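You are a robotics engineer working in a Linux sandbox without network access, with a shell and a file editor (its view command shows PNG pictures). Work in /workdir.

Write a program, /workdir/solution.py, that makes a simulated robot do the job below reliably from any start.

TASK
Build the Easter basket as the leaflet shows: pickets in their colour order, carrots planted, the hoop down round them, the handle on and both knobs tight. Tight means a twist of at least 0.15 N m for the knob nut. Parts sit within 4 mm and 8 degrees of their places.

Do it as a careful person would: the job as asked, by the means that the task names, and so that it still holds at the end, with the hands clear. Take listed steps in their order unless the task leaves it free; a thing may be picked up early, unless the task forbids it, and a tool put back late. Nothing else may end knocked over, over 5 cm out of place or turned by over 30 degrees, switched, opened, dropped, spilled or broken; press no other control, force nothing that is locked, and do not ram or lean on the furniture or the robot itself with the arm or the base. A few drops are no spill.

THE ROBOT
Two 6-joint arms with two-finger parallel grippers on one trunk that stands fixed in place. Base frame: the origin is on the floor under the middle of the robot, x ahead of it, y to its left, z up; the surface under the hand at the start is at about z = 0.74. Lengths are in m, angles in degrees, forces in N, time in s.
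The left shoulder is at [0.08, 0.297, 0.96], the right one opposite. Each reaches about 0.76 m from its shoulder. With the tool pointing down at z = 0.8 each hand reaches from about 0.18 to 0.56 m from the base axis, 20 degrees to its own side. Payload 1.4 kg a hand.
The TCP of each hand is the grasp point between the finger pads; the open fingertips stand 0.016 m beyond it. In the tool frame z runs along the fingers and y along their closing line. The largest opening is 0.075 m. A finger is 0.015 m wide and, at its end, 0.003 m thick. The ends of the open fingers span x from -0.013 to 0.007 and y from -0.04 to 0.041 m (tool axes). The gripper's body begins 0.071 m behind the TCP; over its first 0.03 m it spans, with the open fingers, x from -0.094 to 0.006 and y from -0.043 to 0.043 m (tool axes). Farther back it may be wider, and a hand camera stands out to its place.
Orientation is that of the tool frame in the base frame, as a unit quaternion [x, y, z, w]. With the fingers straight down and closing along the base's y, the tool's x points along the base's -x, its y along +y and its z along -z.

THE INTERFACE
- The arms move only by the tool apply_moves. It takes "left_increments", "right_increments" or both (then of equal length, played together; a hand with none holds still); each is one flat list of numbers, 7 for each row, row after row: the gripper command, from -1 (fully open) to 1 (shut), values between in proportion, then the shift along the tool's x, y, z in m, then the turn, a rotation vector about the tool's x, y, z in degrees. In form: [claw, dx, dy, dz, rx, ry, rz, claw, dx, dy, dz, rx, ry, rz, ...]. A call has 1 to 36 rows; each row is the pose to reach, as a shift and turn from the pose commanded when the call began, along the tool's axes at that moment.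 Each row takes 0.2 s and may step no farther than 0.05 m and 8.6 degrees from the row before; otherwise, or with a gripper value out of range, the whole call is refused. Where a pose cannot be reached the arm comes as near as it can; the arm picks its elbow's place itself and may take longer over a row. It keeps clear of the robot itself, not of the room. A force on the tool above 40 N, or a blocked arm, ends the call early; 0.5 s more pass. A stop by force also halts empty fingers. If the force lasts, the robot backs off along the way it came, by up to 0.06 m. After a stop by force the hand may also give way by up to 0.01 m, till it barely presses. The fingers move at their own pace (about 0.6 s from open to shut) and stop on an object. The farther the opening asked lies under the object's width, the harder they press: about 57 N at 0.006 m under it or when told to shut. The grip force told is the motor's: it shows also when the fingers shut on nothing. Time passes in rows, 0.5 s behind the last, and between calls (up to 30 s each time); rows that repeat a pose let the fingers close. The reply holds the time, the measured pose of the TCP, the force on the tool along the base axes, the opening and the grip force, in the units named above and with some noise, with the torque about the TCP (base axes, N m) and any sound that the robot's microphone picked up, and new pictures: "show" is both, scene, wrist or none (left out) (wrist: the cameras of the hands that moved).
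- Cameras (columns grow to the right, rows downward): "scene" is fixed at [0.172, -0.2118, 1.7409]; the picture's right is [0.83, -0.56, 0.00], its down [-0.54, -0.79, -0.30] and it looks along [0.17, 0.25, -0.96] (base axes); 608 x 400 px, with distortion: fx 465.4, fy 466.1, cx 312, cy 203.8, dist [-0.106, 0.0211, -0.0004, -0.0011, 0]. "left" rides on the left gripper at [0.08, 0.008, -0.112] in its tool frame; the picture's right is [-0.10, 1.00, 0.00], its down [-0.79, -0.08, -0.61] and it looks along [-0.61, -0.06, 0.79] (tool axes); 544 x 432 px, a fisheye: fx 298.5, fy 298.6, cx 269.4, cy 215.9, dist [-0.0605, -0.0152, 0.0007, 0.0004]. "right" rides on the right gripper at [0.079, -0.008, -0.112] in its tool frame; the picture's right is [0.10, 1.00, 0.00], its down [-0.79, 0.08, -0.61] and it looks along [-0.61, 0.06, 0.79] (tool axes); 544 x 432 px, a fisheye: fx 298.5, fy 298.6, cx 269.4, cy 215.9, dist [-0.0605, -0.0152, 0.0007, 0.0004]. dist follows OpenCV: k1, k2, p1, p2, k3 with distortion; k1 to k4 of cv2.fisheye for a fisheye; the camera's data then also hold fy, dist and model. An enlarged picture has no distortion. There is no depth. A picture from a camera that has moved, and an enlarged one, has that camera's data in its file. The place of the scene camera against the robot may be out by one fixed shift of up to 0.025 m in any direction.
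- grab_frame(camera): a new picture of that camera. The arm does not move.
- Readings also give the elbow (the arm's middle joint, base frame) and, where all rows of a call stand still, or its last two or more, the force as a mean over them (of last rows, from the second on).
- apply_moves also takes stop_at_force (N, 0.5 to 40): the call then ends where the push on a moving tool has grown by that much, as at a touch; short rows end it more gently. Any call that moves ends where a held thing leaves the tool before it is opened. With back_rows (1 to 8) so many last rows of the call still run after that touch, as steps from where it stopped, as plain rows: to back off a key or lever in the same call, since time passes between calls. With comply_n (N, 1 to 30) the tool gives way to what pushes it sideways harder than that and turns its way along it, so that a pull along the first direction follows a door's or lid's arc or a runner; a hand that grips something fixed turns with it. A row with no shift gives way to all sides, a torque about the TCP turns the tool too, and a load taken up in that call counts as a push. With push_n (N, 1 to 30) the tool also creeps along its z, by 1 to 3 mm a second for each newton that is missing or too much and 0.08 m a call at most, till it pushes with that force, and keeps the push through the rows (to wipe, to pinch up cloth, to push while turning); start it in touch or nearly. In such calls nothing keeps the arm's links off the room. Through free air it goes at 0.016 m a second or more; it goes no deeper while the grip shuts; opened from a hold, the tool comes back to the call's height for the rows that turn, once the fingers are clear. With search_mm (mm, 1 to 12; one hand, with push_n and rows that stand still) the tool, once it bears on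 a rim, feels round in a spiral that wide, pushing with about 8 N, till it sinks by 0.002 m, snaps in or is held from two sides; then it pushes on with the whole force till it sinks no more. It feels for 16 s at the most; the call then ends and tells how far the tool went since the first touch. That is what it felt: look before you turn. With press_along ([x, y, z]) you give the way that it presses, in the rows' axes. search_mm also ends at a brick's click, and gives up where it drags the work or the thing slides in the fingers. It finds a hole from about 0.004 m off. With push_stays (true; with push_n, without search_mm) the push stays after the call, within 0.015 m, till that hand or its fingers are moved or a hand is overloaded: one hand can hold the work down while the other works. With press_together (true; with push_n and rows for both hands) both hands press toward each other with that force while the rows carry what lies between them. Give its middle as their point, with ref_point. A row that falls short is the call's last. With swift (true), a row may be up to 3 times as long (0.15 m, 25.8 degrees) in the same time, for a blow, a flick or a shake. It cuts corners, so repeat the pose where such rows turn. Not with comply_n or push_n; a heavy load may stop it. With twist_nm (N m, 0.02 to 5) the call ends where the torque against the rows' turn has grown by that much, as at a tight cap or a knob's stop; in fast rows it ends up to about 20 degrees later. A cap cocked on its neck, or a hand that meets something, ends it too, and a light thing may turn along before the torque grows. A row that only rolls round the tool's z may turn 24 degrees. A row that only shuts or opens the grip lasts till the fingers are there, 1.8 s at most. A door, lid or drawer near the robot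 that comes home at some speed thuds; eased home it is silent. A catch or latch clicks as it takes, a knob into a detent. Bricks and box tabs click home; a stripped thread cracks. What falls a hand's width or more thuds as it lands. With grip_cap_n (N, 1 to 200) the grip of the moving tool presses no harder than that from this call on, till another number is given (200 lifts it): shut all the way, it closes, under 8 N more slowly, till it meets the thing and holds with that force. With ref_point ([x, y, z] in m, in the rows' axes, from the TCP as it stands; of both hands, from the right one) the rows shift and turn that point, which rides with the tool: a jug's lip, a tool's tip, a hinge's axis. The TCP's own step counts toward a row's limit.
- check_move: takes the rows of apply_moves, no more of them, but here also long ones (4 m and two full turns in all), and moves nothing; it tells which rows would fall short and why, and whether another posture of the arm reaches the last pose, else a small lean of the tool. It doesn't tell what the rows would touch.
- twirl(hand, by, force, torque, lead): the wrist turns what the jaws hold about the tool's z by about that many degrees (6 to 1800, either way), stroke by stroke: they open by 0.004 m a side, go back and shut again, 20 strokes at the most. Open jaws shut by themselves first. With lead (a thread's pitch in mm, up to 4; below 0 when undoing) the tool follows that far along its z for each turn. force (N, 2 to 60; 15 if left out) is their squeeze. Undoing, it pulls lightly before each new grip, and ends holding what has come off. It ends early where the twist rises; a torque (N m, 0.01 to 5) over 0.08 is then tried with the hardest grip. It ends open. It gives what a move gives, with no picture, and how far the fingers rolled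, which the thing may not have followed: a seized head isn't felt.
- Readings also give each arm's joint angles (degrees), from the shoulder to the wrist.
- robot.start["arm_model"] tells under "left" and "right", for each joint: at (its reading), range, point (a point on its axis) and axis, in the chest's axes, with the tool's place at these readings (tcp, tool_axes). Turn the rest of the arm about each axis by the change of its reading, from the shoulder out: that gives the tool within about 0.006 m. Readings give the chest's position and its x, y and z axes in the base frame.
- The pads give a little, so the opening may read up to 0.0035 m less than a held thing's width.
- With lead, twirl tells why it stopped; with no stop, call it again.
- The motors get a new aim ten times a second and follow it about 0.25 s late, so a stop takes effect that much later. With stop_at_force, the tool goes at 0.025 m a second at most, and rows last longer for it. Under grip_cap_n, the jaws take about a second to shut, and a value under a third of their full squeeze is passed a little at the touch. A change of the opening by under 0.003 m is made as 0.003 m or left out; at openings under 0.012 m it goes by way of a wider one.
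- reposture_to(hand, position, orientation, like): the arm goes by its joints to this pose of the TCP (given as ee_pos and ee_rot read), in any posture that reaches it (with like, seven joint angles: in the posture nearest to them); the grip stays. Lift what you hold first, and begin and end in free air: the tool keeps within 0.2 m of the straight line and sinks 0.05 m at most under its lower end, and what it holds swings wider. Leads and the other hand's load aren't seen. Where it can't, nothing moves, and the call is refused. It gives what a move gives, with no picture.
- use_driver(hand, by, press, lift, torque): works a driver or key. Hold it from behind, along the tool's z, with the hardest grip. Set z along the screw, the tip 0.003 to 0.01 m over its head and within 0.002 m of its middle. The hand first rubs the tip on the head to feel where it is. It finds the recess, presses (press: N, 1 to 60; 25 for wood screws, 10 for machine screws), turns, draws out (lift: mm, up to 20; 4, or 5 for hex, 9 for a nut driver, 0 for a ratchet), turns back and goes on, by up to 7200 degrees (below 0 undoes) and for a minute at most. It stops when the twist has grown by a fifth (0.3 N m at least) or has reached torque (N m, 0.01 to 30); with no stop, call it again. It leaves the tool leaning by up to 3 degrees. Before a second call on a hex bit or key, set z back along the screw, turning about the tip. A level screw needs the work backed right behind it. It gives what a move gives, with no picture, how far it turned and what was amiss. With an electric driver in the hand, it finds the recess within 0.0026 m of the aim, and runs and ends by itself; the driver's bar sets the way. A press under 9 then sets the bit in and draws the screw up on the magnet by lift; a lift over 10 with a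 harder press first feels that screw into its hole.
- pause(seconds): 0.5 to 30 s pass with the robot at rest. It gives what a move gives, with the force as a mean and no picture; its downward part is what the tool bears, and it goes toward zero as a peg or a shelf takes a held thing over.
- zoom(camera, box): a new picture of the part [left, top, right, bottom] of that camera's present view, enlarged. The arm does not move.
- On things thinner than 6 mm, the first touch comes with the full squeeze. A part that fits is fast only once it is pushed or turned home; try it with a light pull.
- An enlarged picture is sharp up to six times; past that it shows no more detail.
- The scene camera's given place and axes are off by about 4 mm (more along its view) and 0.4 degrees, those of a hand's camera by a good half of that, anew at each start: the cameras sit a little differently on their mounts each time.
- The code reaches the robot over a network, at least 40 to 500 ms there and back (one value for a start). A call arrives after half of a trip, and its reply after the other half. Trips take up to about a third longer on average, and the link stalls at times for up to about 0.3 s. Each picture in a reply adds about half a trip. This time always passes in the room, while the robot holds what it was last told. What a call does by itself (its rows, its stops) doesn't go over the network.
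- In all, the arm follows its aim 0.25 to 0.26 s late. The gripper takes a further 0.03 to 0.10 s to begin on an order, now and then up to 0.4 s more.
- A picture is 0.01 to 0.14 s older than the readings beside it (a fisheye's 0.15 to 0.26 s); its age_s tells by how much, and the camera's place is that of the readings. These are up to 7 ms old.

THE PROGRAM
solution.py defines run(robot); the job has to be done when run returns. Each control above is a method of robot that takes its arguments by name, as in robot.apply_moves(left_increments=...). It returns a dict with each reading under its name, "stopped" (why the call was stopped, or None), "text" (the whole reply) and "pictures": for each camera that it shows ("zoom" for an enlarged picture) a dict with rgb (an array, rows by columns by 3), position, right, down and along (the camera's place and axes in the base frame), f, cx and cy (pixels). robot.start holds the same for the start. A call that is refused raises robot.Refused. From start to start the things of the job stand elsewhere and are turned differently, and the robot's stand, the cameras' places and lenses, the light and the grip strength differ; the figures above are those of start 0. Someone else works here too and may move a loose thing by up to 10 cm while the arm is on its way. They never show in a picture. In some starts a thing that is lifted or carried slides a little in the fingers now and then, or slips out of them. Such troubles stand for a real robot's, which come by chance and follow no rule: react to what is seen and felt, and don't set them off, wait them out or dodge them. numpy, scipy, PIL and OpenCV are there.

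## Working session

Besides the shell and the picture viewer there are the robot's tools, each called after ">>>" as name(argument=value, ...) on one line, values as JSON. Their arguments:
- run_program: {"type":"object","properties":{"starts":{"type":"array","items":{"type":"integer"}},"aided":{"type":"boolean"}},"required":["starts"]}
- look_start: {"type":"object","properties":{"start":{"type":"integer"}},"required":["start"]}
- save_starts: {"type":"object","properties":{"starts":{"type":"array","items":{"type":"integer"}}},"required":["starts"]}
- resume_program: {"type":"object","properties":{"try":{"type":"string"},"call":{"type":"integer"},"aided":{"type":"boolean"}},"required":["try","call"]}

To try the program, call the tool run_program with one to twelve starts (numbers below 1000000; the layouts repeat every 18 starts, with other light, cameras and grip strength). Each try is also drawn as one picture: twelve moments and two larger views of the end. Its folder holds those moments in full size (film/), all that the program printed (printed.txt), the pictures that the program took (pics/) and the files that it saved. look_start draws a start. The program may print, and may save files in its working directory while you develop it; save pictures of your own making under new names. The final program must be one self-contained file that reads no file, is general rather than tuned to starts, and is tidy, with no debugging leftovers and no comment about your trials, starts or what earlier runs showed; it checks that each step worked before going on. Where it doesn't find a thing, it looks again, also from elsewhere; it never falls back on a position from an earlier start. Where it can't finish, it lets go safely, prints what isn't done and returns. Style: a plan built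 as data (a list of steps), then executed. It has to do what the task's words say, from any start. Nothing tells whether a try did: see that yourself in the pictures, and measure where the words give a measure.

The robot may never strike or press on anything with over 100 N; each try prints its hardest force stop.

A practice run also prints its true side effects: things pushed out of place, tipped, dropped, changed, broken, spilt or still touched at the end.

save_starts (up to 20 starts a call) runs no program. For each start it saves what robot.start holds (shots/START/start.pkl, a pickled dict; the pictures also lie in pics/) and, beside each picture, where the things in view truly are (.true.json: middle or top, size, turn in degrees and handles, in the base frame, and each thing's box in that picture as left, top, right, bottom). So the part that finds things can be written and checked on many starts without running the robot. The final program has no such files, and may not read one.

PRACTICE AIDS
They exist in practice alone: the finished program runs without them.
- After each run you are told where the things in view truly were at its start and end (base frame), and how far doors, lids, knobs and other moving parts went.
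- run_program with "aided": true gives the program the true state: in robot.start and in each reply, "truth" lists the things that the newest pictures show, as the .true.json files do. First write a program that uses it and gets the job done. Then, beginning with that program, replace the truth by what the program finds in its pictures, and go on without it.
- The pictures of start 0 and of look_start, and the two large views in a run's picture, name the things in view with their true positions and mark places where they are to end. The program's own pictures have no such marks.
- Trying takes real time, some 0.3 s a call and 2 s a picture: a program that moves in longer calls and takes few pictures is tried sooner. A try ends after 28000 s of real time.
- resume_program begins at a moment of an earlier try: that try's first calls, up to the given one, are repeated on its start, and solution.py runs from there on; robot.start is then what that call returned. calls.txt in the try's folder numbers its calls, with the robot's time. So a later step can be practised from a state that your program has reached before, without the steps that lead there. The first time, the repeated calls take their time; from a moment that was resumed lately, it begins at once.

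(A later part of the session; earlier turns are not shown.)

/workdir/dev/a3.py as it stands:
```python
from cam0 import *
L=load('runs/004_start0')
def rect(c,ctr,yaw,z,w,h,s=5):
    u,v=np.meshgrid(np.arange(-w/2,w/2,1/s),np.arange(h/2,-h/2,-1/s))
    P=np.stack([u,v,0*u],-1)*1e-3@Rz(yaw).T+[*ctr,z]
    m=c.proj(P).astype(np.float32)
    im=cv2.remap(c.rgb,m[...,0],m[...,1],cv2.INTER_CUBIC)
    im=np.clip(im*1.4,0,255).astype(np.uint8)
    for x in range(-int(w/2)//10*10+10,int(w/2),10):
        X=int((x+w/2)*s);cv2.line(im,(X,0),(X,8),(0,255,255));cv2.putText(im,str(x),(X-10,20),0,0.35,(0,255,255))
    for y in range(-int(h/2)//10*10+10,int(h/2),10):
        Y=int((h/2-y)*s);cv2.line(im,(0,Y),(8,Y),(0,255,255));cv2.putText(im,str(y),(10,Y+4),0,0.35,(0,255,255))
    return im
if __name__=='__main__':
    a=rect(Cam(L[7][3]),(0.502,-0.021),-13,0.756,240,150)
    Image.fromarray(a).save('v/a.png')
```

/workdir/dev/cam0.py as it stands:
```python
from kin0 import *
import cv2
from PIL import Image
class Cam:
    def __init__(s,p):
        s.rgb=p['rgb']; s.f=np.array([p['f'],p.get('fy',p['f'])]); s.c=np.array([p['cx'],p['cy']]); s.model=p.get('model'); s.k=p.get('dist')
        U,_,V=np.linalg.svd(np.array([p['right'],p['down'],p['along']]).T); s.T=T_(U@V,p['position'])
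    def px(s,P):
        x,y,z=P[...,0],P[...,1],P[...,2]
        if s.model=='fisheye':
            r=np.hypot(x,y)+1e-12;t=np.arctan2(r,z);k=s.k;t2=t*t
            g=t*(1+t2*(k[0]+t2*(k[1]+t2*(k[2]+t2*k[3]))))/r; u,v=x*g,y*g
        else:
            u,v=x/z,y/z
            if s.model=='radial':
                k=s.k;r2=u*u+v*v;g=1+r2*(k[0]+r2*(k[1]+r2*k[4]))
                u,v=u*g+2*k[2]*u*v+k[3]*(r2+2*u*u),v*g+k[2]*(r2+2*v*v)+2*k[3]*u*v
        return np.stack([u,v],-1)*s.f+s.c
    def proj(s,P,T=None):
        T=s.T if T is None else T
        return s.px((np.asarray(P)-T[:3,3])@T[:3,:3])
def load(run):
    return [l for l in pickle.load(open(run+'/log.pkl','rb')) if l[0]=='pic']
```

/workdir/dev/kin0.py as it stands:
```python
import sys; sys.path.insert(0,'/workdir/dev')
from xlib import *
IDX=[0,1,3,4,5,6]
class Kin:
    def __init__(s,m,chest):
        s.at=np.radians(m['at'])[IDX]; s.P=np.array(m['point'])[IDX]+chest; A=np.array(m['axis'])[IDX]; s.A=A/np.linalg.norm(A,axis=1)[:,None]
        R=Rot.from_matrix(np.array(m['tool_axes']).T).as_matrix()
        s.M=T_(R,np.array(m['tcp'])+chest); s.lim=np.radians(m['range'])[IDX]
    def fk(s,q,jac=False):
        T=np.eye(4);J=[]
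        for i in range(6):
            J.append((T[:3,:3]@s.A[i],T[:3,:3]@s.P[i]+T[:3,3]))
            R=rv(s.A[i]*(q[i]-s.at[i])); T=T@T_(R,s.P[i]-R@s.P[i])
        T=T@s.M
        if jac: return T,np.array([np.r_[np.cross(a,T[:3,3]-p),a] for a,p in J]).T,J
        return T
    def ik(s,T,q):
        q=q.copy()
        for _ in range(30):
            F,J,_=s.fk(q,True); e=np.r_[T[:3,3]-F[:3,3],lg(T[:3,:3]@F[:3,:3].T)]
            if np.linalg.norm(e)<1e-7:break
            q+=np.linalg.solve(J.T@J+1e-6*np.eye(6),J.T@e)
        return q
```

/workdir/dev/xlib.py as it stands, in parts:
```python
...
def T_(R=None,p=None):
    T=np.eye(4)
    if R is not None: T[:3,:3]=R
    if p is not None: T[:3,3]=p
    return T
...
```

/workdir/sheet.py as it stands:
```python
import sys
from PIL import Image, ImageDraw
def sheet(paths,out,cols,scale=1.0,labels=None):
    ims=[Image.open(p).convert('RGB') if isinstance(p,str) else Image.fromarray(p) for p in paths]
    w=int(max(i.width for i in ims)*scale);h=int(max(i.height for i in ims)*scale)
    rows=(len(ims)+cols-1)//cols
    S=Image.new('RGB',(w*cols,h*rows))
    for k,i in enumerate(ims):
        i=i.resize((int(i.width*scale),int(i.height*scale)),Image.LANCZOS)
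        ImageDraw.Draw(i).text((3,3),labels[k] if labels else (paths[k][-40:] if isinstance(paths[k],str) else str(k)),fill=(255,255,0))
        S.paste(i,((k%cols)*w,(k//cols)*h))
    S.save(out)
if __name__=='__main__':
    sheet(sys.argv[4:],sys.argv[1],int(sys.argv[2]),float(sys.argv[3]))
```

>>> run_program(starts=[0])

```text
start 0: the program ran to its end; ended at 44 s after 32 calls; force stops 0; side effects: none; picture: runs/005_start0/film.png
truly, at the start (base frame, m): basket base middle [0.502, -0.021, 0.816], turned 167.0 degrees; pink picket middle [0.472, 0.298, 0.791], turned -92.0 degrees; yellow picket middle [0.426, 0.248, 0.791], turned -92.0 degrees; blue picket middle [0.384, 0.301, 0.791], turned -92.0 degrees; lilac picket middle [0.516, 0.297, 0.791], turned -92.0 degrees; lilac picket middle [0.47, 0.246, 0.791], turned -92.0 degrees; blue picket middle [0.428, 0.3, 0.791], turned -92.0 degrees; yellow picket middle [0.382, 0.249, 0.791], turned -92.0 degrees; pink picket middle [0.514, 0.245, 0.791], turned -92.0 degrees; felt carrot middle [0.264, 0.226, 0.798], turned -96.0 degrees; felt carrot middle [0.258, 0.171, 0.798], turned -96.0 degrees; felt carrot middle [0.253, 0.115, 0.798], turned -96.0 degrees; basket hoop middle [0.487, -0.214, 0.747], turned -142.0 degrees; basket handle middle [0.332, -0.064, 0.757], turned 73.0 degrees; knob nut middle [0.299, -0.285, 0.752], turned -61.0 degrees; knob nut middle [0.382, 0.107, 0.752], turned 103.0 degrees
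truly, at the end (base frame, m): basket base middle [0.502, -0.021, 0.816], turned 167.0 degrees; pink picket middle [0.472, 0.298, 0.791], turned -92.0 degrees; yellow picket middle [0.426, 0.248, 0.791], turned -92.0 degrees; blue picket middle [0.384, 0.301, 0.791], turned -92.0 degrees; lilac picket middle [0.516, 0.297, 0.791], turned -92.0 degrees; lilac picket middle [0.47, 0.246, 0.791], turned -92.0 degrees; blue picket middle [0.428, 0.3, 0.791], turned -92.0 degrees; yellow picket middle [0.382, 0.249, 0.791], turned -92.0 degrees; pink picket middle [0.514, 0.245, 0.791], turned -92.0 degrees; felt carrot middle [0.264, 0.226, 0.798], turned -96.0 degrees; felt carrot middle [0.258, 0.171, 0.798], turned -96.0 degrees; felt carrot middle [0.253, 0.115, 0.798], turned -96.0 degrees; basket hoop middle [0.487, -0.214, 0.747], turned -142.0 degrees; basket handle middle [0.332, -0.064, 0.757], turned 73.0 degrees; knob nut middle [0.299, -0.285, 0.752], turned -61.0 degrees; knob nut middle [0.382, 0.107, 0.752], turned 103.0 degrees
 r t2.1 cmd [ 0.28 -0.2   1.  ] err mm [ 2.5  6.3 -1.4] deg [ 0.3 -0.1  0. ] F [2.1, 3.1, 0.2] w 0.075 
 l t4.2 cmd [0.3  0.12 1.  ] err mm [-0.6  1.1 -1.9] deg [-0.6 -0.3  0.5] F [-3.2, 2.6, -2.2] w 0.075 
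 r t6.4 cmd [ 0.27 -0.08  1.02] err mm [ 1.1 -2.6 -1. ] deg [-0.6  0.4 -0.8] F [2.7, -0.4, 2.9] w 0.075 
 l t9.3 cmd [0.3  0.13 1.  ] err mm [ 0.9  0.9 -1.1] deg [0.2 0.4 0.8] F [2.8, -1.1, 1.7] w 0.075 
 l t12.6 cmd [0.3  0.13 1.  ] err mm [-1.6 -0.4  0.1] deg [-0.2 -0.2 -0.5] F [-2.6, 1.7, -0.5] w 0.075 
 l t15.9 cmd [0.3  0.13 1.  ] err mm [ 1.6 -2.  -2.2] deg [ 0.2  0.2 -0.8] F [1.9, -1.7, 0.3] w 0.075 
 l t19.2 cmd [0.3  0.13 1.  ] err mm [ 0.9 -0.8 -1.4] deg [ 0.3  0.4 -0.6] F [1.9, -1.5, 0.4] w 0.075 
 l t22.9 cmd [0.3  0.13 1.  ] err mm [ 0.4  0.8 -0.3] deg [-0.1 -0.3  0.8] F [-1.6, 2.4, -1.1] w 0.0 
 l t26.1 cmd [0.3  0.13 1.  ] err mm [ 0.7  0.1 -0.3] deg [-0.1 -0.2  0.3] F [-0.2, 0.7, -1.0] w 0.038 
 l t29.2 cmd [0.28 0.42 1.  ] err mm [-3.2  0.4  1.3] deg [0.9 0.2 0.1] F [-3.4, -2.1, -1.5] w 0.075 
 r t31.8 cmd [ 0.27 -0.2   0.95] err mm [2.3 4.2 4.8] deg [ 0.7 -1.1  0.6] F [-0.5, 0.6, 0.9] w 0.075 
 r t34.5 cmd [ 0.27 -0.2   0.8 ] err mm [0.8 0.4 1.9] deg [-0.5 -0.  -0.5] F [0.1, 1.0, 1.3] w 0.075 
 r t37.6 cmd [ 0.27 -0.2   0.95] err mm [-0.2 -0.8 -0.9] deg [ 0.3 -0.1  0.3] F [-2.1, -1.4, -2.3] w 0.075 
 r t40.8 cmd [0.3  0.02 0.95] err mm [ 1.6 -1.5 -0.8] deg [ 0.4 -0.8 -0.8] F [-3.1, -5.0, -0.8] w 0.075 
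 r t43.1 cmd [0.27 0.03 0.85] err mm [-1.6 -1.6 -2.7] deg [-0.8  1.2  0.2] F [1.2, 2.5, -1.0] w 0.075 
41.677664041519165
```

```bash
cd /workdir; python3 sheet.py v/a.png 5 0.65 $(ls runs/005_start0/pics/*.png | tail -n +4 )
```

```text
(no output)
```

View /workdir/v/a.png

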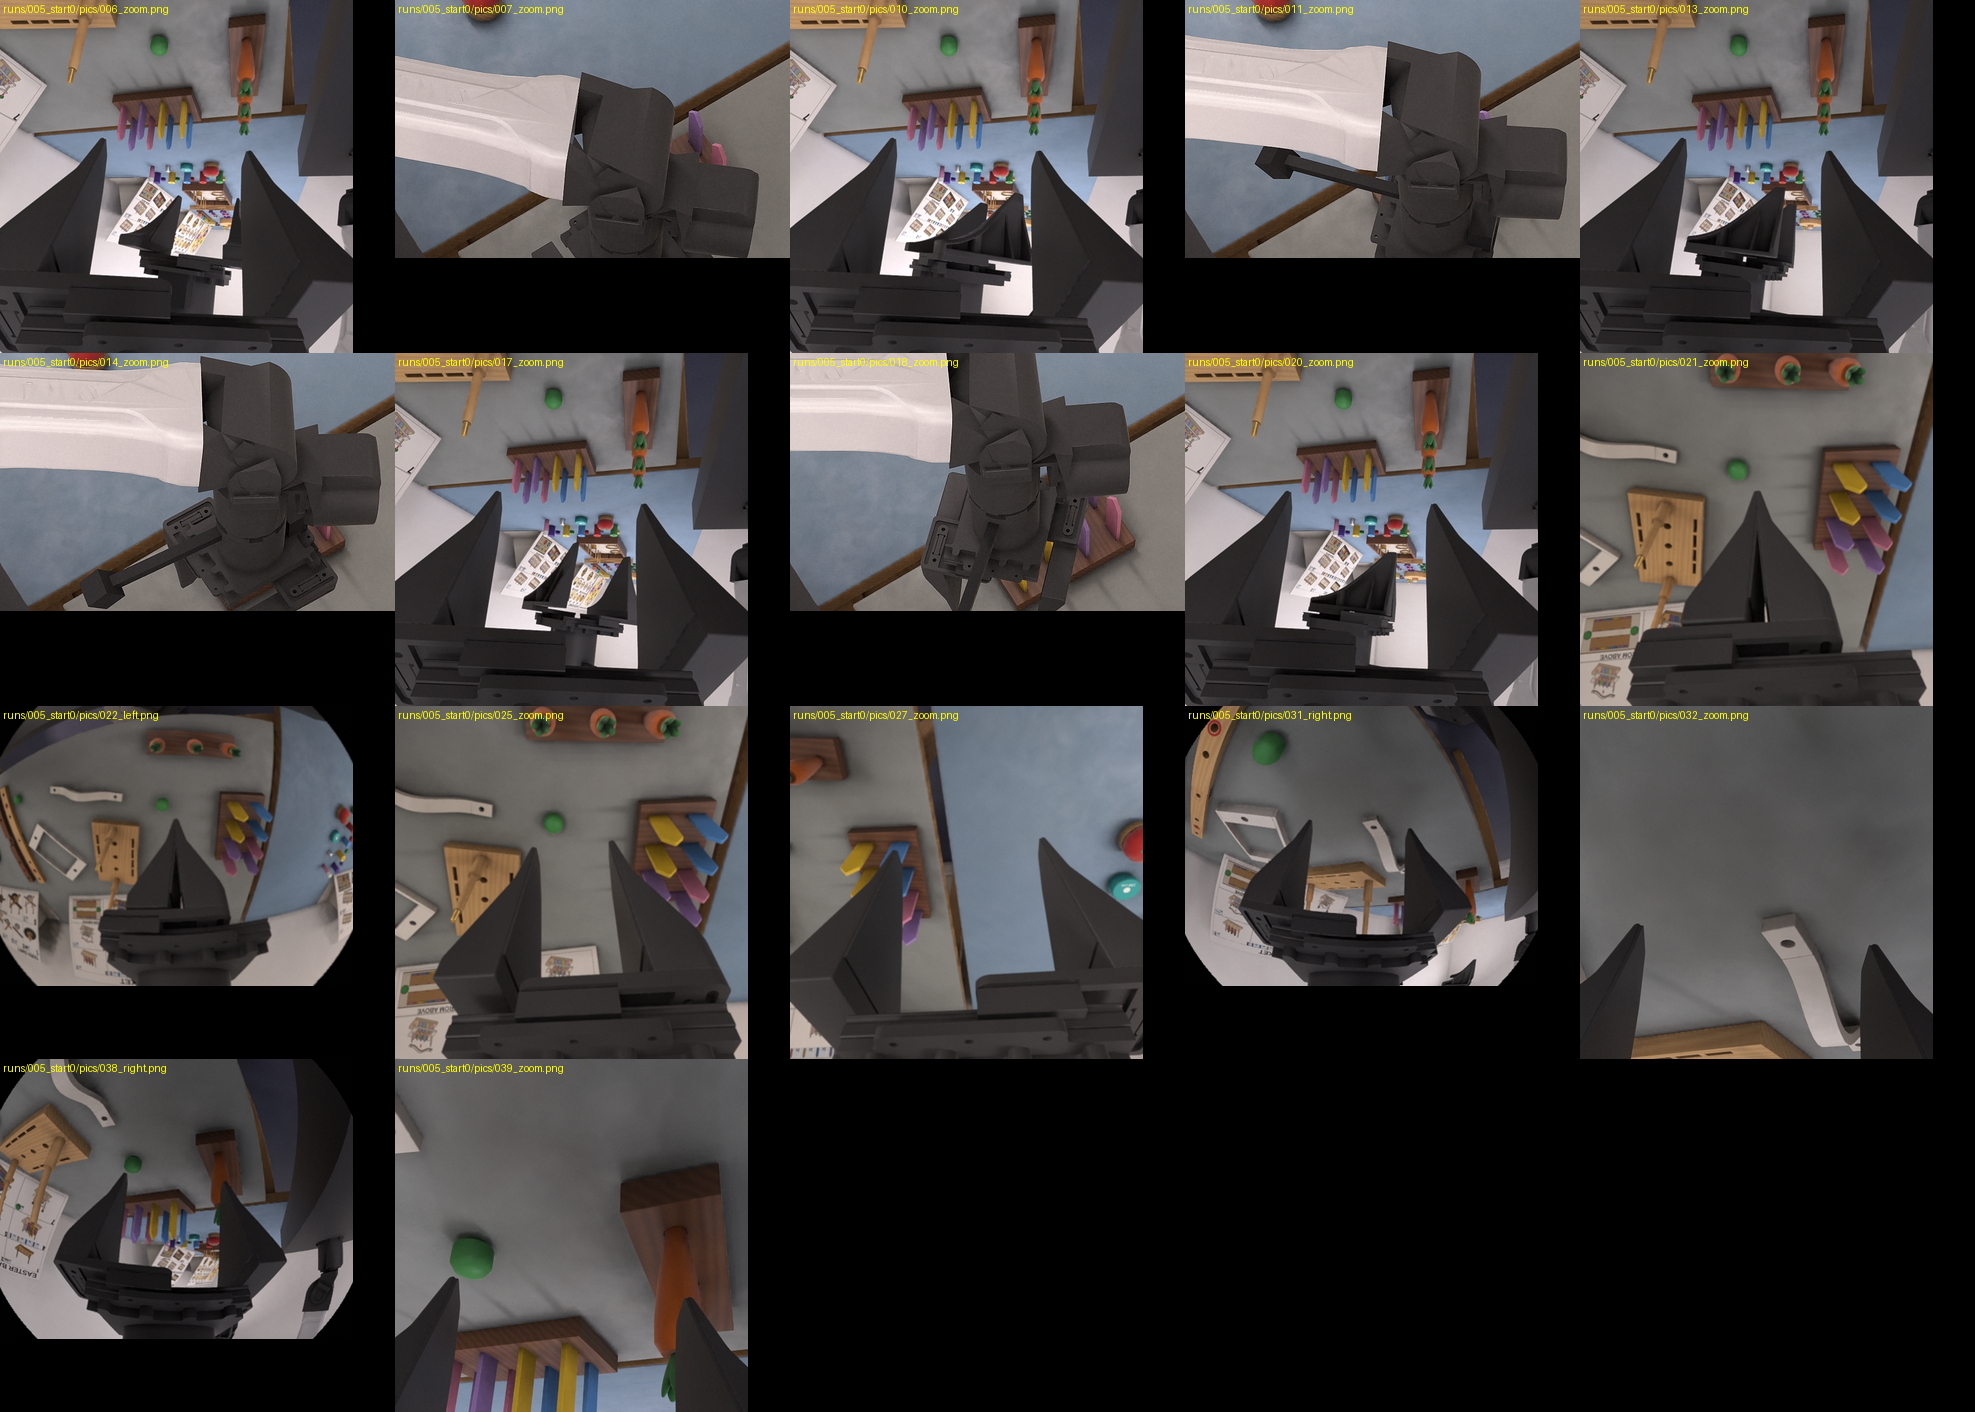

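```bash
cd /workdir; cat > dev/a4.py <<'E'
from cam0 import *
L=load('runs/005_start0')
def grid(c,T,ax,off,rng,s=5,gain=3):
    u,v=np.meshgrid(np.arange(rng[0],rng[1],1/s),np.arange(rng[2],rng[3],1/s))
    P=np.zeros(u.shape+(3,));P[...,ax[0]]=u;P[...,ax[1]]=v;P[...,3-ax[0]-ax[1]]=off
    m=c.proj(P*1e-3@T[:3,:3].T+T[:3,3]).astype(np.float32)
    im=cv2.remap(c.rgb,m[...,0],m[...,1],cv2.INTER_CUBIC)
    im=np.clip(255*(im/255.)**0.5*1.2,0,255).astype(np.uint8)
    for x in range(rng[0],rng[1],10):
        X=int((x-rng[0])*s);cv2.line(im,(X,0),(X,8),(255,0,0));cv2.putText(im,str(x),(X-10,20),0,0.3,(255,0,0))
        for y in range(rng[2],rng[3],10): cv2.circle(im,(X,int((y-rng[2])*s)),1,(255,0,0))
    for y in range(rng[2],rng[3],10):
        Y=int((y-rng[2])*s);cv2.putText(im,str(y),(2,Y+4),0,0.3,(255,0,0))
    return im
def tp(l,h): return T_(Rot.from_quat(l[4][h+'_ee_rot']).as_matrix(),l[4][h+'_ee_pos'])
if __name__=='__main__':
    from sheet import sheet
    ims=[grid(Cam(L[4][3]),tp(L[4],'left'),(0,2),-38,(-120,60,-120,50),4),grid(Cam(L[0][3]),tp(L[0],'left'),(1,2),0,(-90,90,-120,50),4),
     grid(Cam(L[9][3]),tp(L[9],'left'),(1,2),4,(-90,90,-120,50),4),grid(Cam(L[12][3]),tp(L[12],'left'),(1,2),4,(-90,90,-120,50),4)]
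    sheet(ims,'v/a.png',2)
E
python3 dev/a4.py
```

```text
(no output)
```

View /workdir/v/a.png

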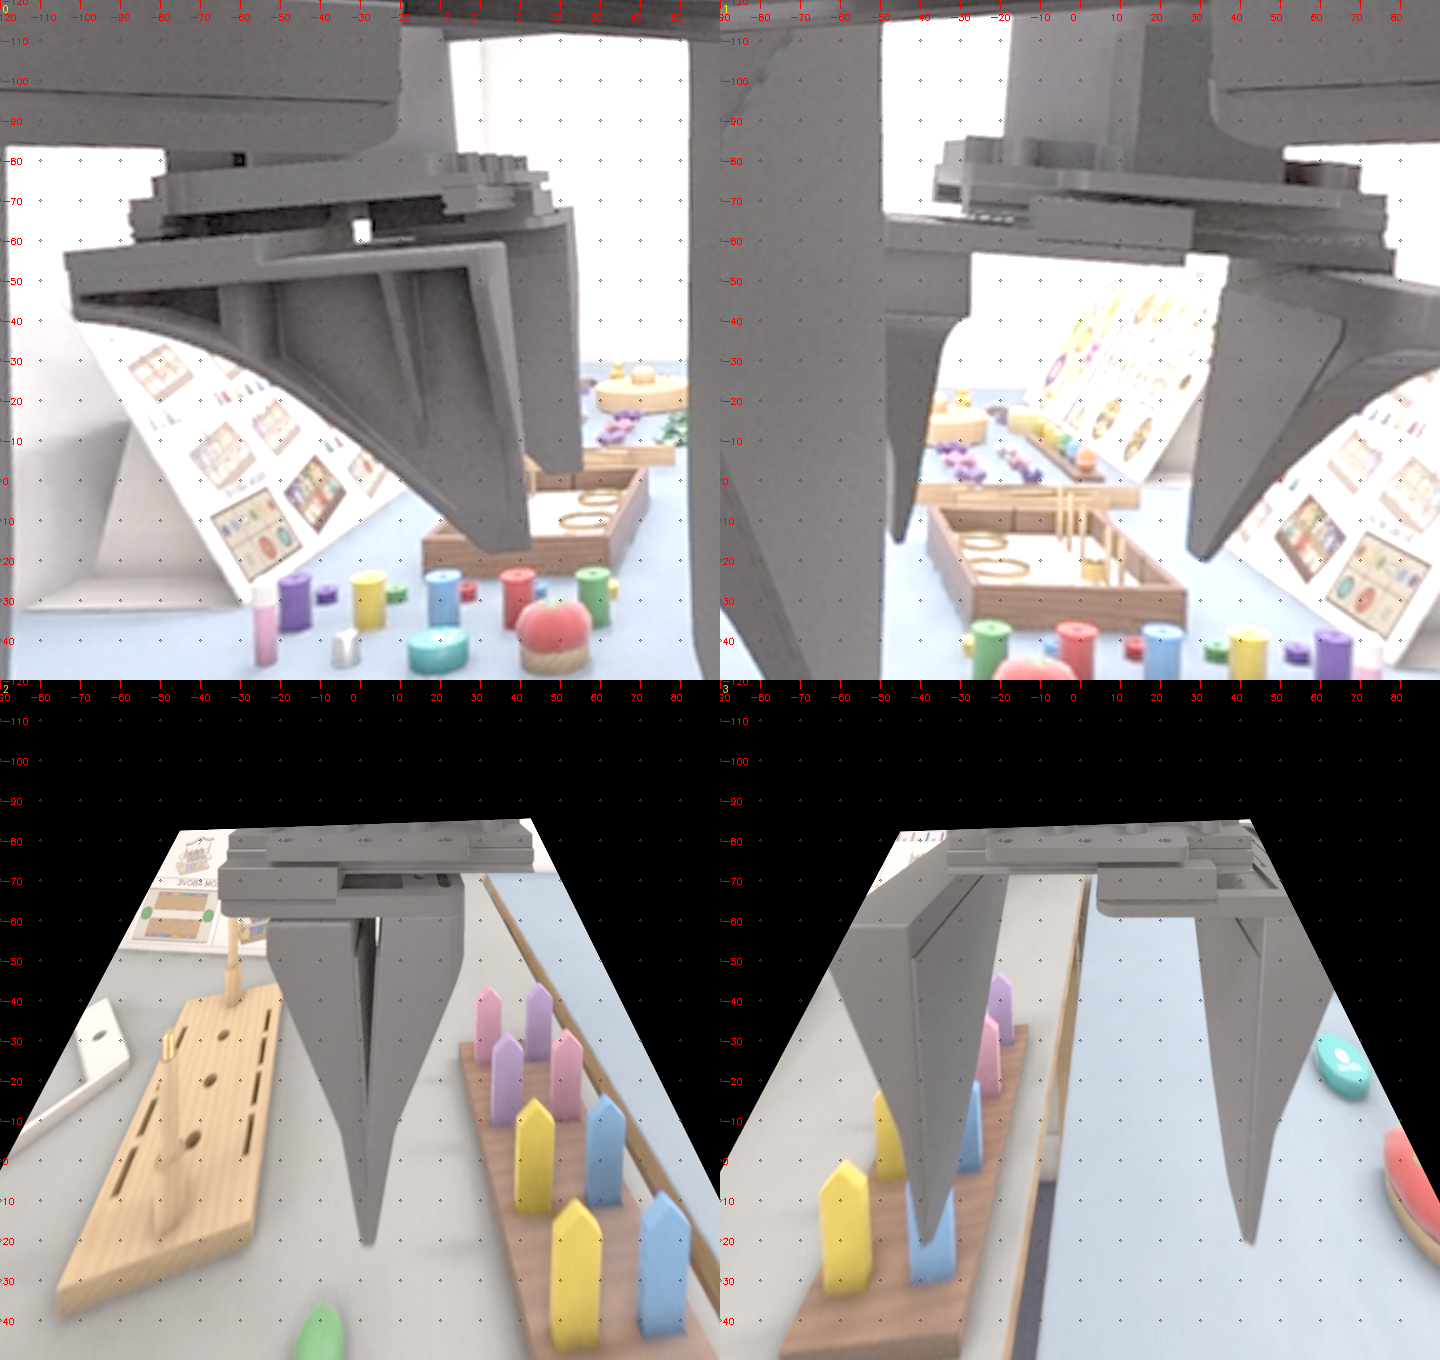

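```bash
mkdir -p /workdir/src && cd /workdir && cat > src/a_geometry.py <<'E'
import itertools

import cv2
import numpy as np
from scipy.spatial import ConvexHull
from scipy.spatial.transform import Rotation

MM = 1e-3
DEG = np.pi / 180
TABLE = 0.74
HANDS = ("left", "right")


# ---------------------------------------------------------------- poses

def pose(rotation=None, position=None):
    out = np.eye(4)
    if rotation is not None:
        out[:3, :3] = rotation
    if position is not None:
        out[:3, 3] = position
    return out


def shift(x=0.0, y=0.0, z=0.0):
    return pose(None, (x, y, z))


def turn(vector):
    return cv2.Rodrigues(np.asarray(vector, float))[0]


def turn_vector(rotation):
    return Rotation.from_matrix(rotation).as_rotvec()


def about(axis, degrees):
    return pose(turn(np.eye(3)["xyz".index(axis)] * degrees * DEG))


def inverse(a):
    return pose(a[:3, :3].T, -a[:3, :3].T @ a[:3, 3])


def carry(a, points):
    return np.asarray(points) @ a[:3, :3].T + a[:3, 3]


def nudged(a, step):
    """The pose a, shifted by step[:3] and turned by step[3:] in its own axes."""
    return a @ pose(turn(step[3:]), step[:3])


def gap(a, b):
    """The step that nudges a into b."""
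    d = inverse(a) @ b
    return np.r_[d[:3, 3], turn_vector(d[:3, :3])]


def blend(a, b, part):
    return nudged(a, gap(a, b) * part)


def lying(x, y, yaw, z=TABLE):
    return shift(x, y, z) @ about("z", yaw)


def yaw_of(a):
    return np.arctan2(a[1, 0], a[0, 0]) / DEG


def lean_of(a):
    return np.arccos(np.clip(a[2, 2], -1, 1)) / DEG


def wrapped(degrees, period=360):
    return (degrees + period / 2) % period - period / 2


def unit(v):
    return v / (np.linalg.norm(v, axis=-1, keepdims=True) + 1e-12)


# ---------------------------------------------------------------- shapes

def block(x, y, z):
    return np.array(list(itertools.product(x, y, z)), float)


def ring(radius, z, x=0.0, y=0.0, n=24):
    a = np.arange(n) * 2 * np.pi / n
    return np.c_[x + radius * np.cos(a), y + radius * np.sin(a), np.full(n, float(z))]


def lathe(profile, x=0.0, y=0.0, n=24):
    return np.vstack([ring(r, z, x, y, n) for r, z in profile])


def extruded(outline, y0, y1):
    return np.array([(x, y, z) for x, z in outline for y in (y0, y1)], float)


def rectangle(x, y, z, length, width):
    corners = ((-1, -1), (1, -1), (1, 1), (-1, 1))
    return np.array([(x + i * length / 2, y + j * width / 2, z) for i, j in corners])


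class Solid:
    """A convex piece of one paint, from its corners in mm."""

    def __init__(self, paint, corners):
        self.paint = paint
        hull = ConvexHull(corners * MM)
        self.corners = hull.points[hull.vertices]
        self.planes = np.unique(hull.equations.round(6), axis=0)
        self.middle = (self.corners.min(0) + self.corners.max(0)) / 2
        self.radius = np.linalg.norm(self.corners - self.middle, axis=1).max()
        self.edges = []
        normals = hull.equations[:, :3]
        for i, (face, others) in enumerate(zip(hull.simplices, hull.neighbors)):
            for k, j in enumerate(others):
                if i < j and normals[i] @ normals[j] < 0.99999:
                    self.edges.append((*hull.points[np.delete(face, k)], normals[i], normals[j]))

    def distance(self, points):
        return (points @ self.planes[:, :3].T + self.planes[:, 3]).max(-1)

    def crossing(self, eye, rays, grown):
        """Where the lines eye + t * rays enter and leave the solid, grown by that much."""
        rate = rays @ self.planes[:, :3].T
        t = (grown - self.planes[:, :3] @ eye - self.planes[:, 3]) / np.where(abs(rate) < 1e-9, 1e-9, rate)
        return np.where(rate < 0, t, -np.inf).max(1), np.where(rate >= 0, t, np.inf).min(1)


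class Shape:
    """A rigid thing: convex solids, and the rims of upright holes (corners in mm, anticlockwise)."""

    def __init__(self, solids, holes=(), spacing=3 * MM):
        self.solids = solids
        rows = []
        for solid in solids:
            for a, b, left, right in solid.edges:
                rows += [(p, unit(b - a), left, right, solid, False) for p in self._along(a, b, spacing)]
        for solid, rim in holes:
            for a, b in zip(rim * MM, np.roll(rim, -1, 0) * MM):
                wall = np.cross((0, 0, 1), unit(b - a))
                rows += [(p, unit(b - a), (0, 0, 1), wall, solid, True) for p in self._along(a, b, spacing)]
        self.point, self.tangent, self.face, self.other = (np.array([r[k] for r in rows], float) for k in range(4))
        self.owner = np.array([solids.index(r[4]) for r in rows])
        self.rim = np.array([r[5] for r in rows])
        self.paint = np.array([r[4].paint for r in rows])
        self.exposed = np.ones(len(rows), bool)
        for k, solid in enumerate(solids):
            self.exposed &= (self.owner == k) | (solid.distance(self.point) > 0.2 * MM)
        self.corners = np.vstack([s.corners for s in solids])
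        self.middle = (self.corners.min(0) + self.corners.max(0)) / 2

    @staticmethod
    def _along(a, b, spacing):
        n = max(1, round(np.linalg.norm(b - a) / spacing))
        return a + np.outer((np.arange(n) + 0.5) / n, b - a)

    def distance(self, points):
        return np.min([s.distance(points) for s in self.solids], axis=0)

    def outline(self, eye):
        """The edge samples that can show against something else, as seen from eye."""
        sight = unit(eye - self.point)
        a, b = (self.face * sight).sum(1), (self.other * sight).sum(1)
        index = np.flatnonzero(self.exposed & np.where(self.rim, a > 0.25, a * b < 0))
        outward = np.where(self.rim[index, None], self.other[index], self.face[index] + self.other[index])
        across = unit(np.cross(self.tangent[index], sight[index]))
        return index, across * np.sign((across * outward).sum(1))[:, None]
E
cat > dev/b1.py <<'E'
from cam0 import *
from a3 import rect
from sheet import sheet
L=load('runs/004_start0')
import json
def pk(f):
    p=json.load(open(f+'.json'));p['rgb']=np.array(Image.open(f+'.png').convert('RGB'));return p
c=Cam(pk('runs/002_start0/pics/009_zoom'))
a=rect(c,(0.487+0.0-0.007,-0.214-0.029),38,0.754,210,130,4)
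b=rect(Cam(L[14][3]),(0.449-0.007,0.273-0.029),-2,0.760,210,130,4)
d=rect(Cam(L[15][3]),(0.258-0.007,0.171-0.029),84,0.760,210,130,4)
e=rect(Cam(L[13][3]),(0.332-0.007,-0.064-0.029),73,0.746,210,130,4)
sheet([a,b,d,e],'v/a.png',2)
E
python3 dev/b1.py
```

```text
(no output)
```

View /workdir/v/a.png

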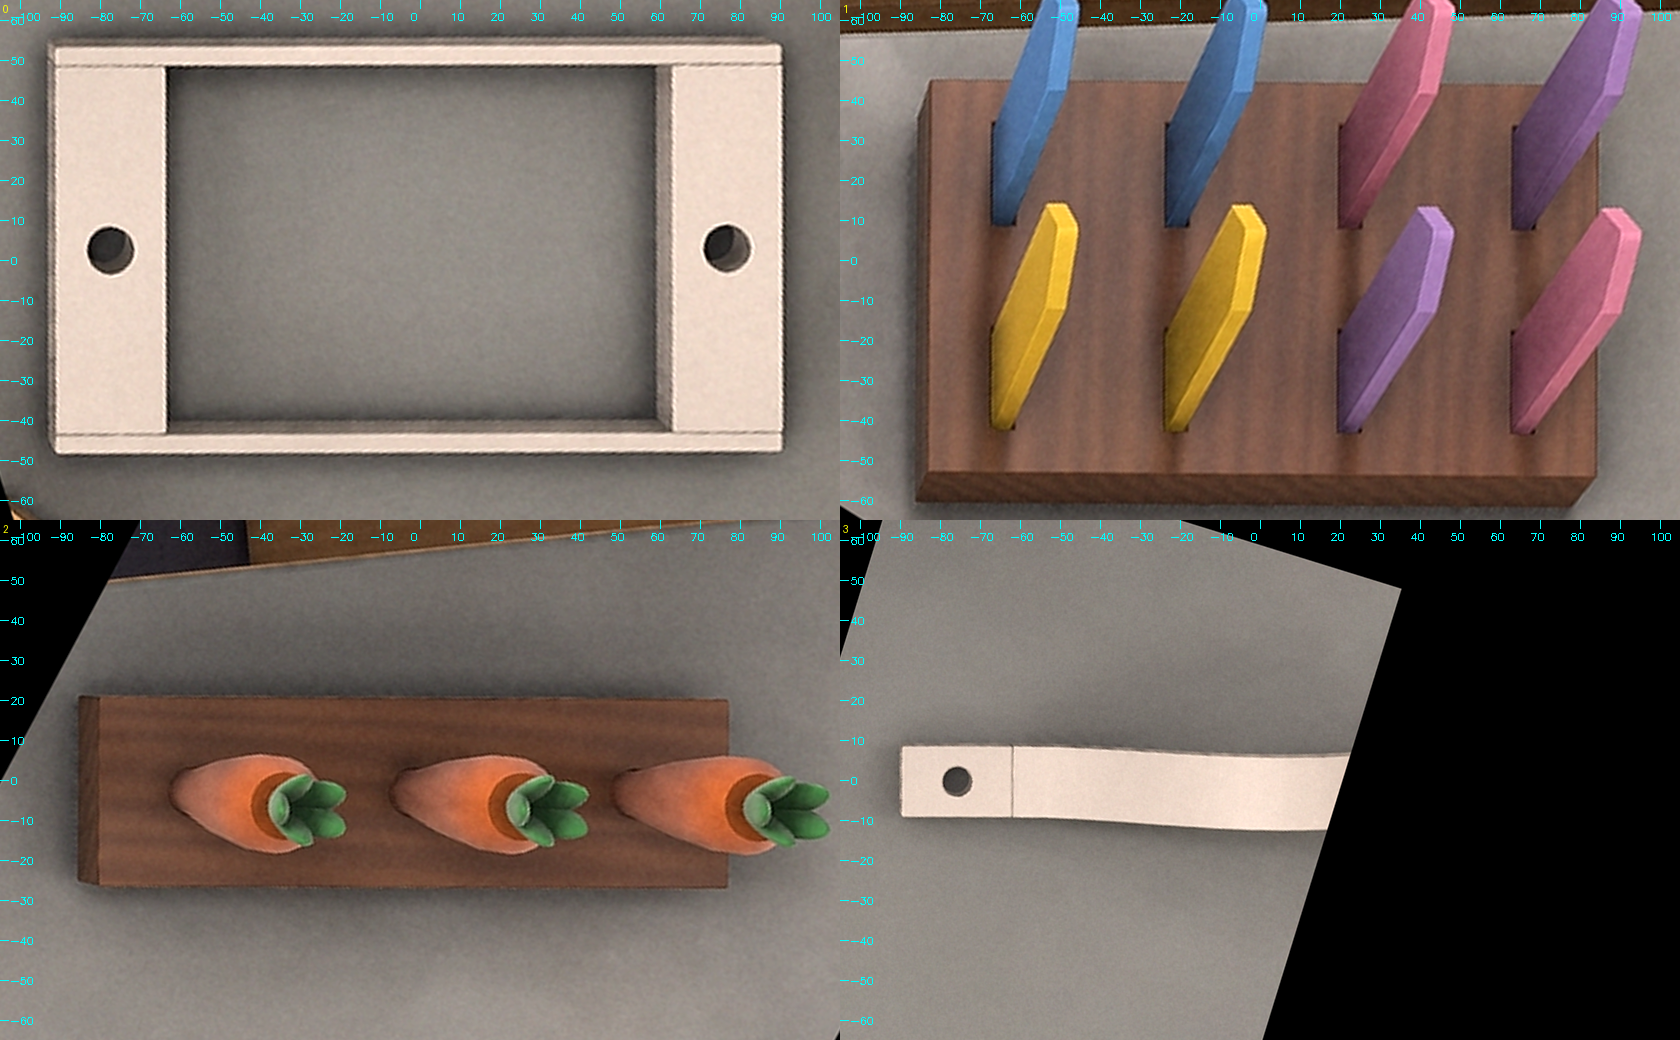

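```bash
cd /workdir; cat > dev/b2.py <<'E'
from cam0 import *
import json
# colour clusters inside true boxes, relative to the table colour
def feat(rgb):
    l=np.log(rgb.astype(float)+6)
    return np.stack([l[...,0]-l[...,1],l[...,2]-l[...,1],l.mean(-1)],-1)
for s in range(18):
    d=pickle.load(open(f'shots/{s}/start.pkl','rb'))
    o=''
    for cam in ['scene','right','left']:
        c=Cam(d['pictures'][cam]);F=feat(cv2.GaussianBlur(c.rgb,(0,0),0.8))
        g=np.stack(np.meshgrid(np.arange(0.25,0.6,0.01),np.arange(-0.3,0.2,0.01),[0.74]),-1).reshape(-1,3)
        u=c.proj(g).round().astype(int);ok=(u[:,0]>=0)&(u[:,1]>=0)&(u[:,0]<F.shape[1])&(u[:,1]<F.shape[0])
        f=F[u[ok,1],u[ok,0]]
        f=f[f[:,2]>np.log(45)]
        D=np.linalg.norm((f[:,None]-f[None])/[0.03,0.03,0.15],axis=-1)
        m=f[D[np.argmax((D<1).sum(1))]<1].mean(0)
        o+=f' {cam} {m.round(2)} {np.exp(m[2]):.0f} ({(D<1).sum(1).max()/len(f):.2f})'
        if cam!='scene':
            fm=np.median(F[355:375,230:310].reshape(-1,3),0); o+=f' fing {(fm-m).round(2)}'
    print(s,o)
E
python3 dev/b2.py
cat > dev/b3.py <<'E'
from cam0 import *
def feat(rgb):
    l=np.log(rgb.astype(float)+6)
    return np.stack([l[...,0]-l[...,1],l[...,2]-l[...,1],l.mean(-1)],-1)
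L=load('runs/004_start0')
k=1824/1760
def show(i,ox,oy,pts):
    F=feat(cv2.GaussianBlur(L[i][3]['rgb'],(0,0),1.0))
    t=None
    for n,(x,y) in pts:
        f=F[int(y*k-oy),int(x*k-ox)]
        if t is None:t=f
        print(i,n,(f-t).round(2))
show(14,1216,0,[('table',(1600,340)),('blue',(1335,200)),('blue',(1400,125)),('yel',(1380,270)),('yel',(1450,200)),('pink',(1470,130)),('pink',(1590,160)),('lil',(1540,90)),('lil',(1522,200)),('rack',(1430,290)),('rackside',(1500,290))])
show(15,0,544,[('table',(450,800)),('car',(232,625)),('car',(330,815)),('leaf',(270,675)),('nut',(548,715)),('rack',(350,860))])
show(17,1216,544,[('table',(1250,650)),('yel',(1370,620)),('yel',(1375,740)),('blue',(1525,610)),('blue',(1520,740)),('pink',(1520,840)),('pink',(1400,910)),('lil',(1392,835)),('lil',(1512,900)),('rack',(1445,600))])
show(19,608,1088,[('table',(900,1550)),('blue',(685,1290)),('blue',(785,1310)),('yel',(801,1425)),('pink',(912,1310)),('lil',(1020,1280)),('lil',(907,1420)),('rack',(850,1250)),('nut',(773,1518))])
show(1,608,0,[('table',(1000,350)),('wood',(890,170)),('wood',(800,260)),('post',(990,130)),('post',(1015,220)),('slot',(885,92)),('stud',(1027,270)),('white',(660,120)),('hole',(925,169)),('finger',(1000,480)),('leaflet',(880,480))])
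show(6,0,1088,[('table',(420,1200)),('white',(190,1190)),('white side',(260,1418)),('hole',(238,1195)),('wood',(440,1470))])
E
python3 dev/b3.py
```

```text
0  scene [ 0.05 -0.05  4.57] 96 (0.41) right [0.01 0.   4.55] 95 (0.54) fing [ 0.04  0.04 -0.86] left [ 0.03 -0.04  4.54] 94 (0.51) fing [ 0.03  0.04 -0.64]
1  scene [ 0.03 -0.09  4.86] 128 (0.39) right [-0.   -0.06  4.8 ] 121 (0.48) fing [ 0.05  0.02 -0.79] left [ 0.04 -0.11  4.71] 111 (0.27) fing [ 0.03  0.04 -0.62]
2  scene [-0.01 -0.    4.63] 103 (0.39) right [ 0.04 -0.02  4.39] 80 (0.47) fing [ 0.06 -0.01 -0.92] left [-0.01 -0.    4.58] 98 (0.44) fing [ 0.02  0.05 -0.55]
3  scene [-0.02 -0.01  4.46] 87 (0.43) right [-0.03  0.02  4.5 ] 90 (0.46) fing [ 0.03  0.03 -0.8 ] left [-0.01  0.01  4.7 ] 110 (0.32) fing [ 0.03  0.03 -0.63]
4  scene [-0.01 -0.01  4.66] 105 (0.49) right [-0.04  0.01  4.59] 99 (0.56) fing [ 0.04  0.03 -0.67] left [-0.04 -0.03  4.69] 108 (0.51) fing [ 0.02  0.03 -0.61]
5  scene [ 0.01 -0.04  4.62] 101 (0.31) right [-0.01 -0.02  4.55] 95 (0.45) fing [ 0.04  0.02 -0.75] left [ 0.02 -0.05  4.53] 92 (0.45) fing [ 0.03  0.05 -0.67]
6  scene [-0.01 -0.08  4.88] 131 (0.47) right [-0.   -0.08  4.76] 117 (0.49) fing [ 0.03  0.04 -0.76] left [ 0.01 -0.08  4.76] 116 (0.32) fing [ 0.04  0.04 -0.71]
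7  scene [ 0.04 -0.08  4.83] 125 (0.26) right [ 0.02 -0.09  4.77] 118 (0.36) fing [ 0.04  0.03 -0.61] left [ 0.07 -0.13  4.67] 107 (0.45) fing [ 0.03  0.04 -0.52]
8  scene [-0.07  0.01  4.78] 119 (0.48) right [-0.11  0.03  4.74] 114 (0.46) fing [ 0.03  0.03 -1.14] left [-0.06  0.01  4.66] 106 (0.34) fing [ 0.04  0.03 -0.76]
9  scene [ 0.08 -0.05  4.52] 92 (0.42) right [ 0.04 -0.01  4.52] 91 (0.62) fing [ 0.05  0.03 -0.86] left [-0.01  0.01  4.54] 93 (0.57) fing [ 0.03  0.03 -0.66]
10  scene [ 0.02 -0.08  4.77] 118 (0.43) right [-0.01 -0.08  4.81] 122 (0.51) fing [ 0.03  0.04 -0.87] left [ 0.03 -0.08  4.83] 126 (0.58) fing [ 0.03  0.04 -0.68]
11  scene [ 0.   -0.02  4.68] 108 (0.43) right [ 0.03 -0.04  4.56] 95 (0.50) fing [ 0.04  0.04 -0.87] left [ 0.02 -0.03  4.64] 103 (0.55) fing [ 0.03  0.05 -0.7 ]
12  scene [-0.02  0.01  4.58] 97 (0.40) right [-0.04  0.    4.67] 106 (0.29) fing [ 0.04  0.02 -0.81] left [-0.02 -0.03  4.58] 97 (0.29) fing [ 0.04  0.03 -0.7 ]
13  scene [-0.08  0.06  4.78] 119 (0.63) right [-0.07  0.01  4.75] 115 (0.56) fing [ 0.05  0.02 -1.11] left [-0.09  0.03  4.61] 100 (0.68) fing [ 0.03  0.03 -0.67]
14  scene [-0.04 -0.04  4.69] 109 (0.38) right [-0.01 -0.04  4.59] 99 (0.48) fing [ 0.03  0.04 -0.74] left [-0.03 -0.03  4.58] 98 (0.33) fing [ 0.03  0.03 -0.74]
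15  scene [-0.1   0.    4.55] 95 (0.50) right [ 0.01 -0.06  4.45] 86 (0.52) fing [ 0.05  0.02 -0.95] left [ 0.01 -0.06  4.54] 94 (0.32) fing [ 0.03  0.04 -0.71]
16  scene [ 0.03 -0.1   4.7 ] 110 (0.49) right [ 0.04 -0.09  4.5 ] 90 (0.56) fing [ 0.04  0.02 -0.8 ] left [ 0.02 -0.07  4.63] 103 (0.42) fing [ 0.03  0.04 -0.53]
17  scene [ 0.02 -0.07  4.95] 141 (0.47) right [ 0.02 -0.05  5.  ] 148 (0.52) fing [ 0.03  0.05 -0.84] left [-0.   -0.04  4.84] 126 (0.53) fing [ 0.03  0.04 -0.69]
14 table [0. 0. 0.]
14 blue [-0.36  0.35 -0.22]
14 blue [-0.42  0.35  0.05]
14 yel [ 0.21 -0.99 -0.24]
14 yel [ 0.18 -1.    0.02]
14 pink [ 0.45  0.16 -0.48]
14 pink [ 0.49  0.2  -0.34]
14 lil [ 0.24  0.39 -0.36]
14 lil [ 0.24  0.37 -0.4 ]
14 rack [ 0.24 -0.12 -0.35]
14 rackside [ 0.32 -0.23 -0.96]
15 table [0. 0. 0.]
15 car [ 0.6  -0.42 -0.25]
15 car [ 0.49 -0.23 -0.15]
15 leaf [-0.45 -0.38 -0.94]
15 nut [-0.52 -0.48 -0.17]
15 rack [ 0.34 -0.2  -0.59]
17 table [0. 0. 0.]
17 yel [ 0.24 -1.21 -0.18]
17 yel [ 0.22 -1.24 -0.33]
17 blue [-0.44  0.38 -0.12]
17 blue [-0.45  0.39 -0.38]
17 pink [ 0.5   0.21 -0.12]
17 pink [ 0.5   0.23 -0.01]
17 lil [ 0.23  0.4  -0.13]
17 lil [ 0.26  0.43 -0.16]
17 rack [ 0.32 -0.18 -0.55]
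19 table [0. 0. 0.]
19 blue [-0.37  0.36 -0.18]
19 blue [-0.46  0.35  0.34]
19 yel [ 0.17 -0.98  0.35]
19 pink [0.44 0.21 0.52]
19 lil [ 0.25  0.38 -0.09]
19 lil [0.2  0.39 0.47]
19 rack [ 0.29 -0.11 -0.3 ]
19 nut [-0.55 -0.51 -0.26]
1 table [0. 0. 0.]
1 wood [ 0.23 -0.34 -0.  ]
1 wood [ 0.26 -0.35 -0.1 ]
1 post [ 0.26 -0.37 -0.15]
1 post [ 0.25 -0.36 -0.04]
1 slot [ 0.3  -0.38 -1.39]
1 stud [ 0.22 -0.53  0.05]
1 white [ 0.05 -0.03  0.34]
1 hole [ 0.33 -0.38 -1.38]
1 finger [ 0.04 -0.01 -0.94]
1 leaflet [ 0.04 -0.03  0.34]
6 table [0. 0. 0.]
6 white [ 0.04 -0.03  0.43]
6 white side [ 0.01 -0.02 -0.5 ]
6 hole [ 0.01  0.03 -0.92]
6 wood [ 0.23 -0.3   0.23]
```

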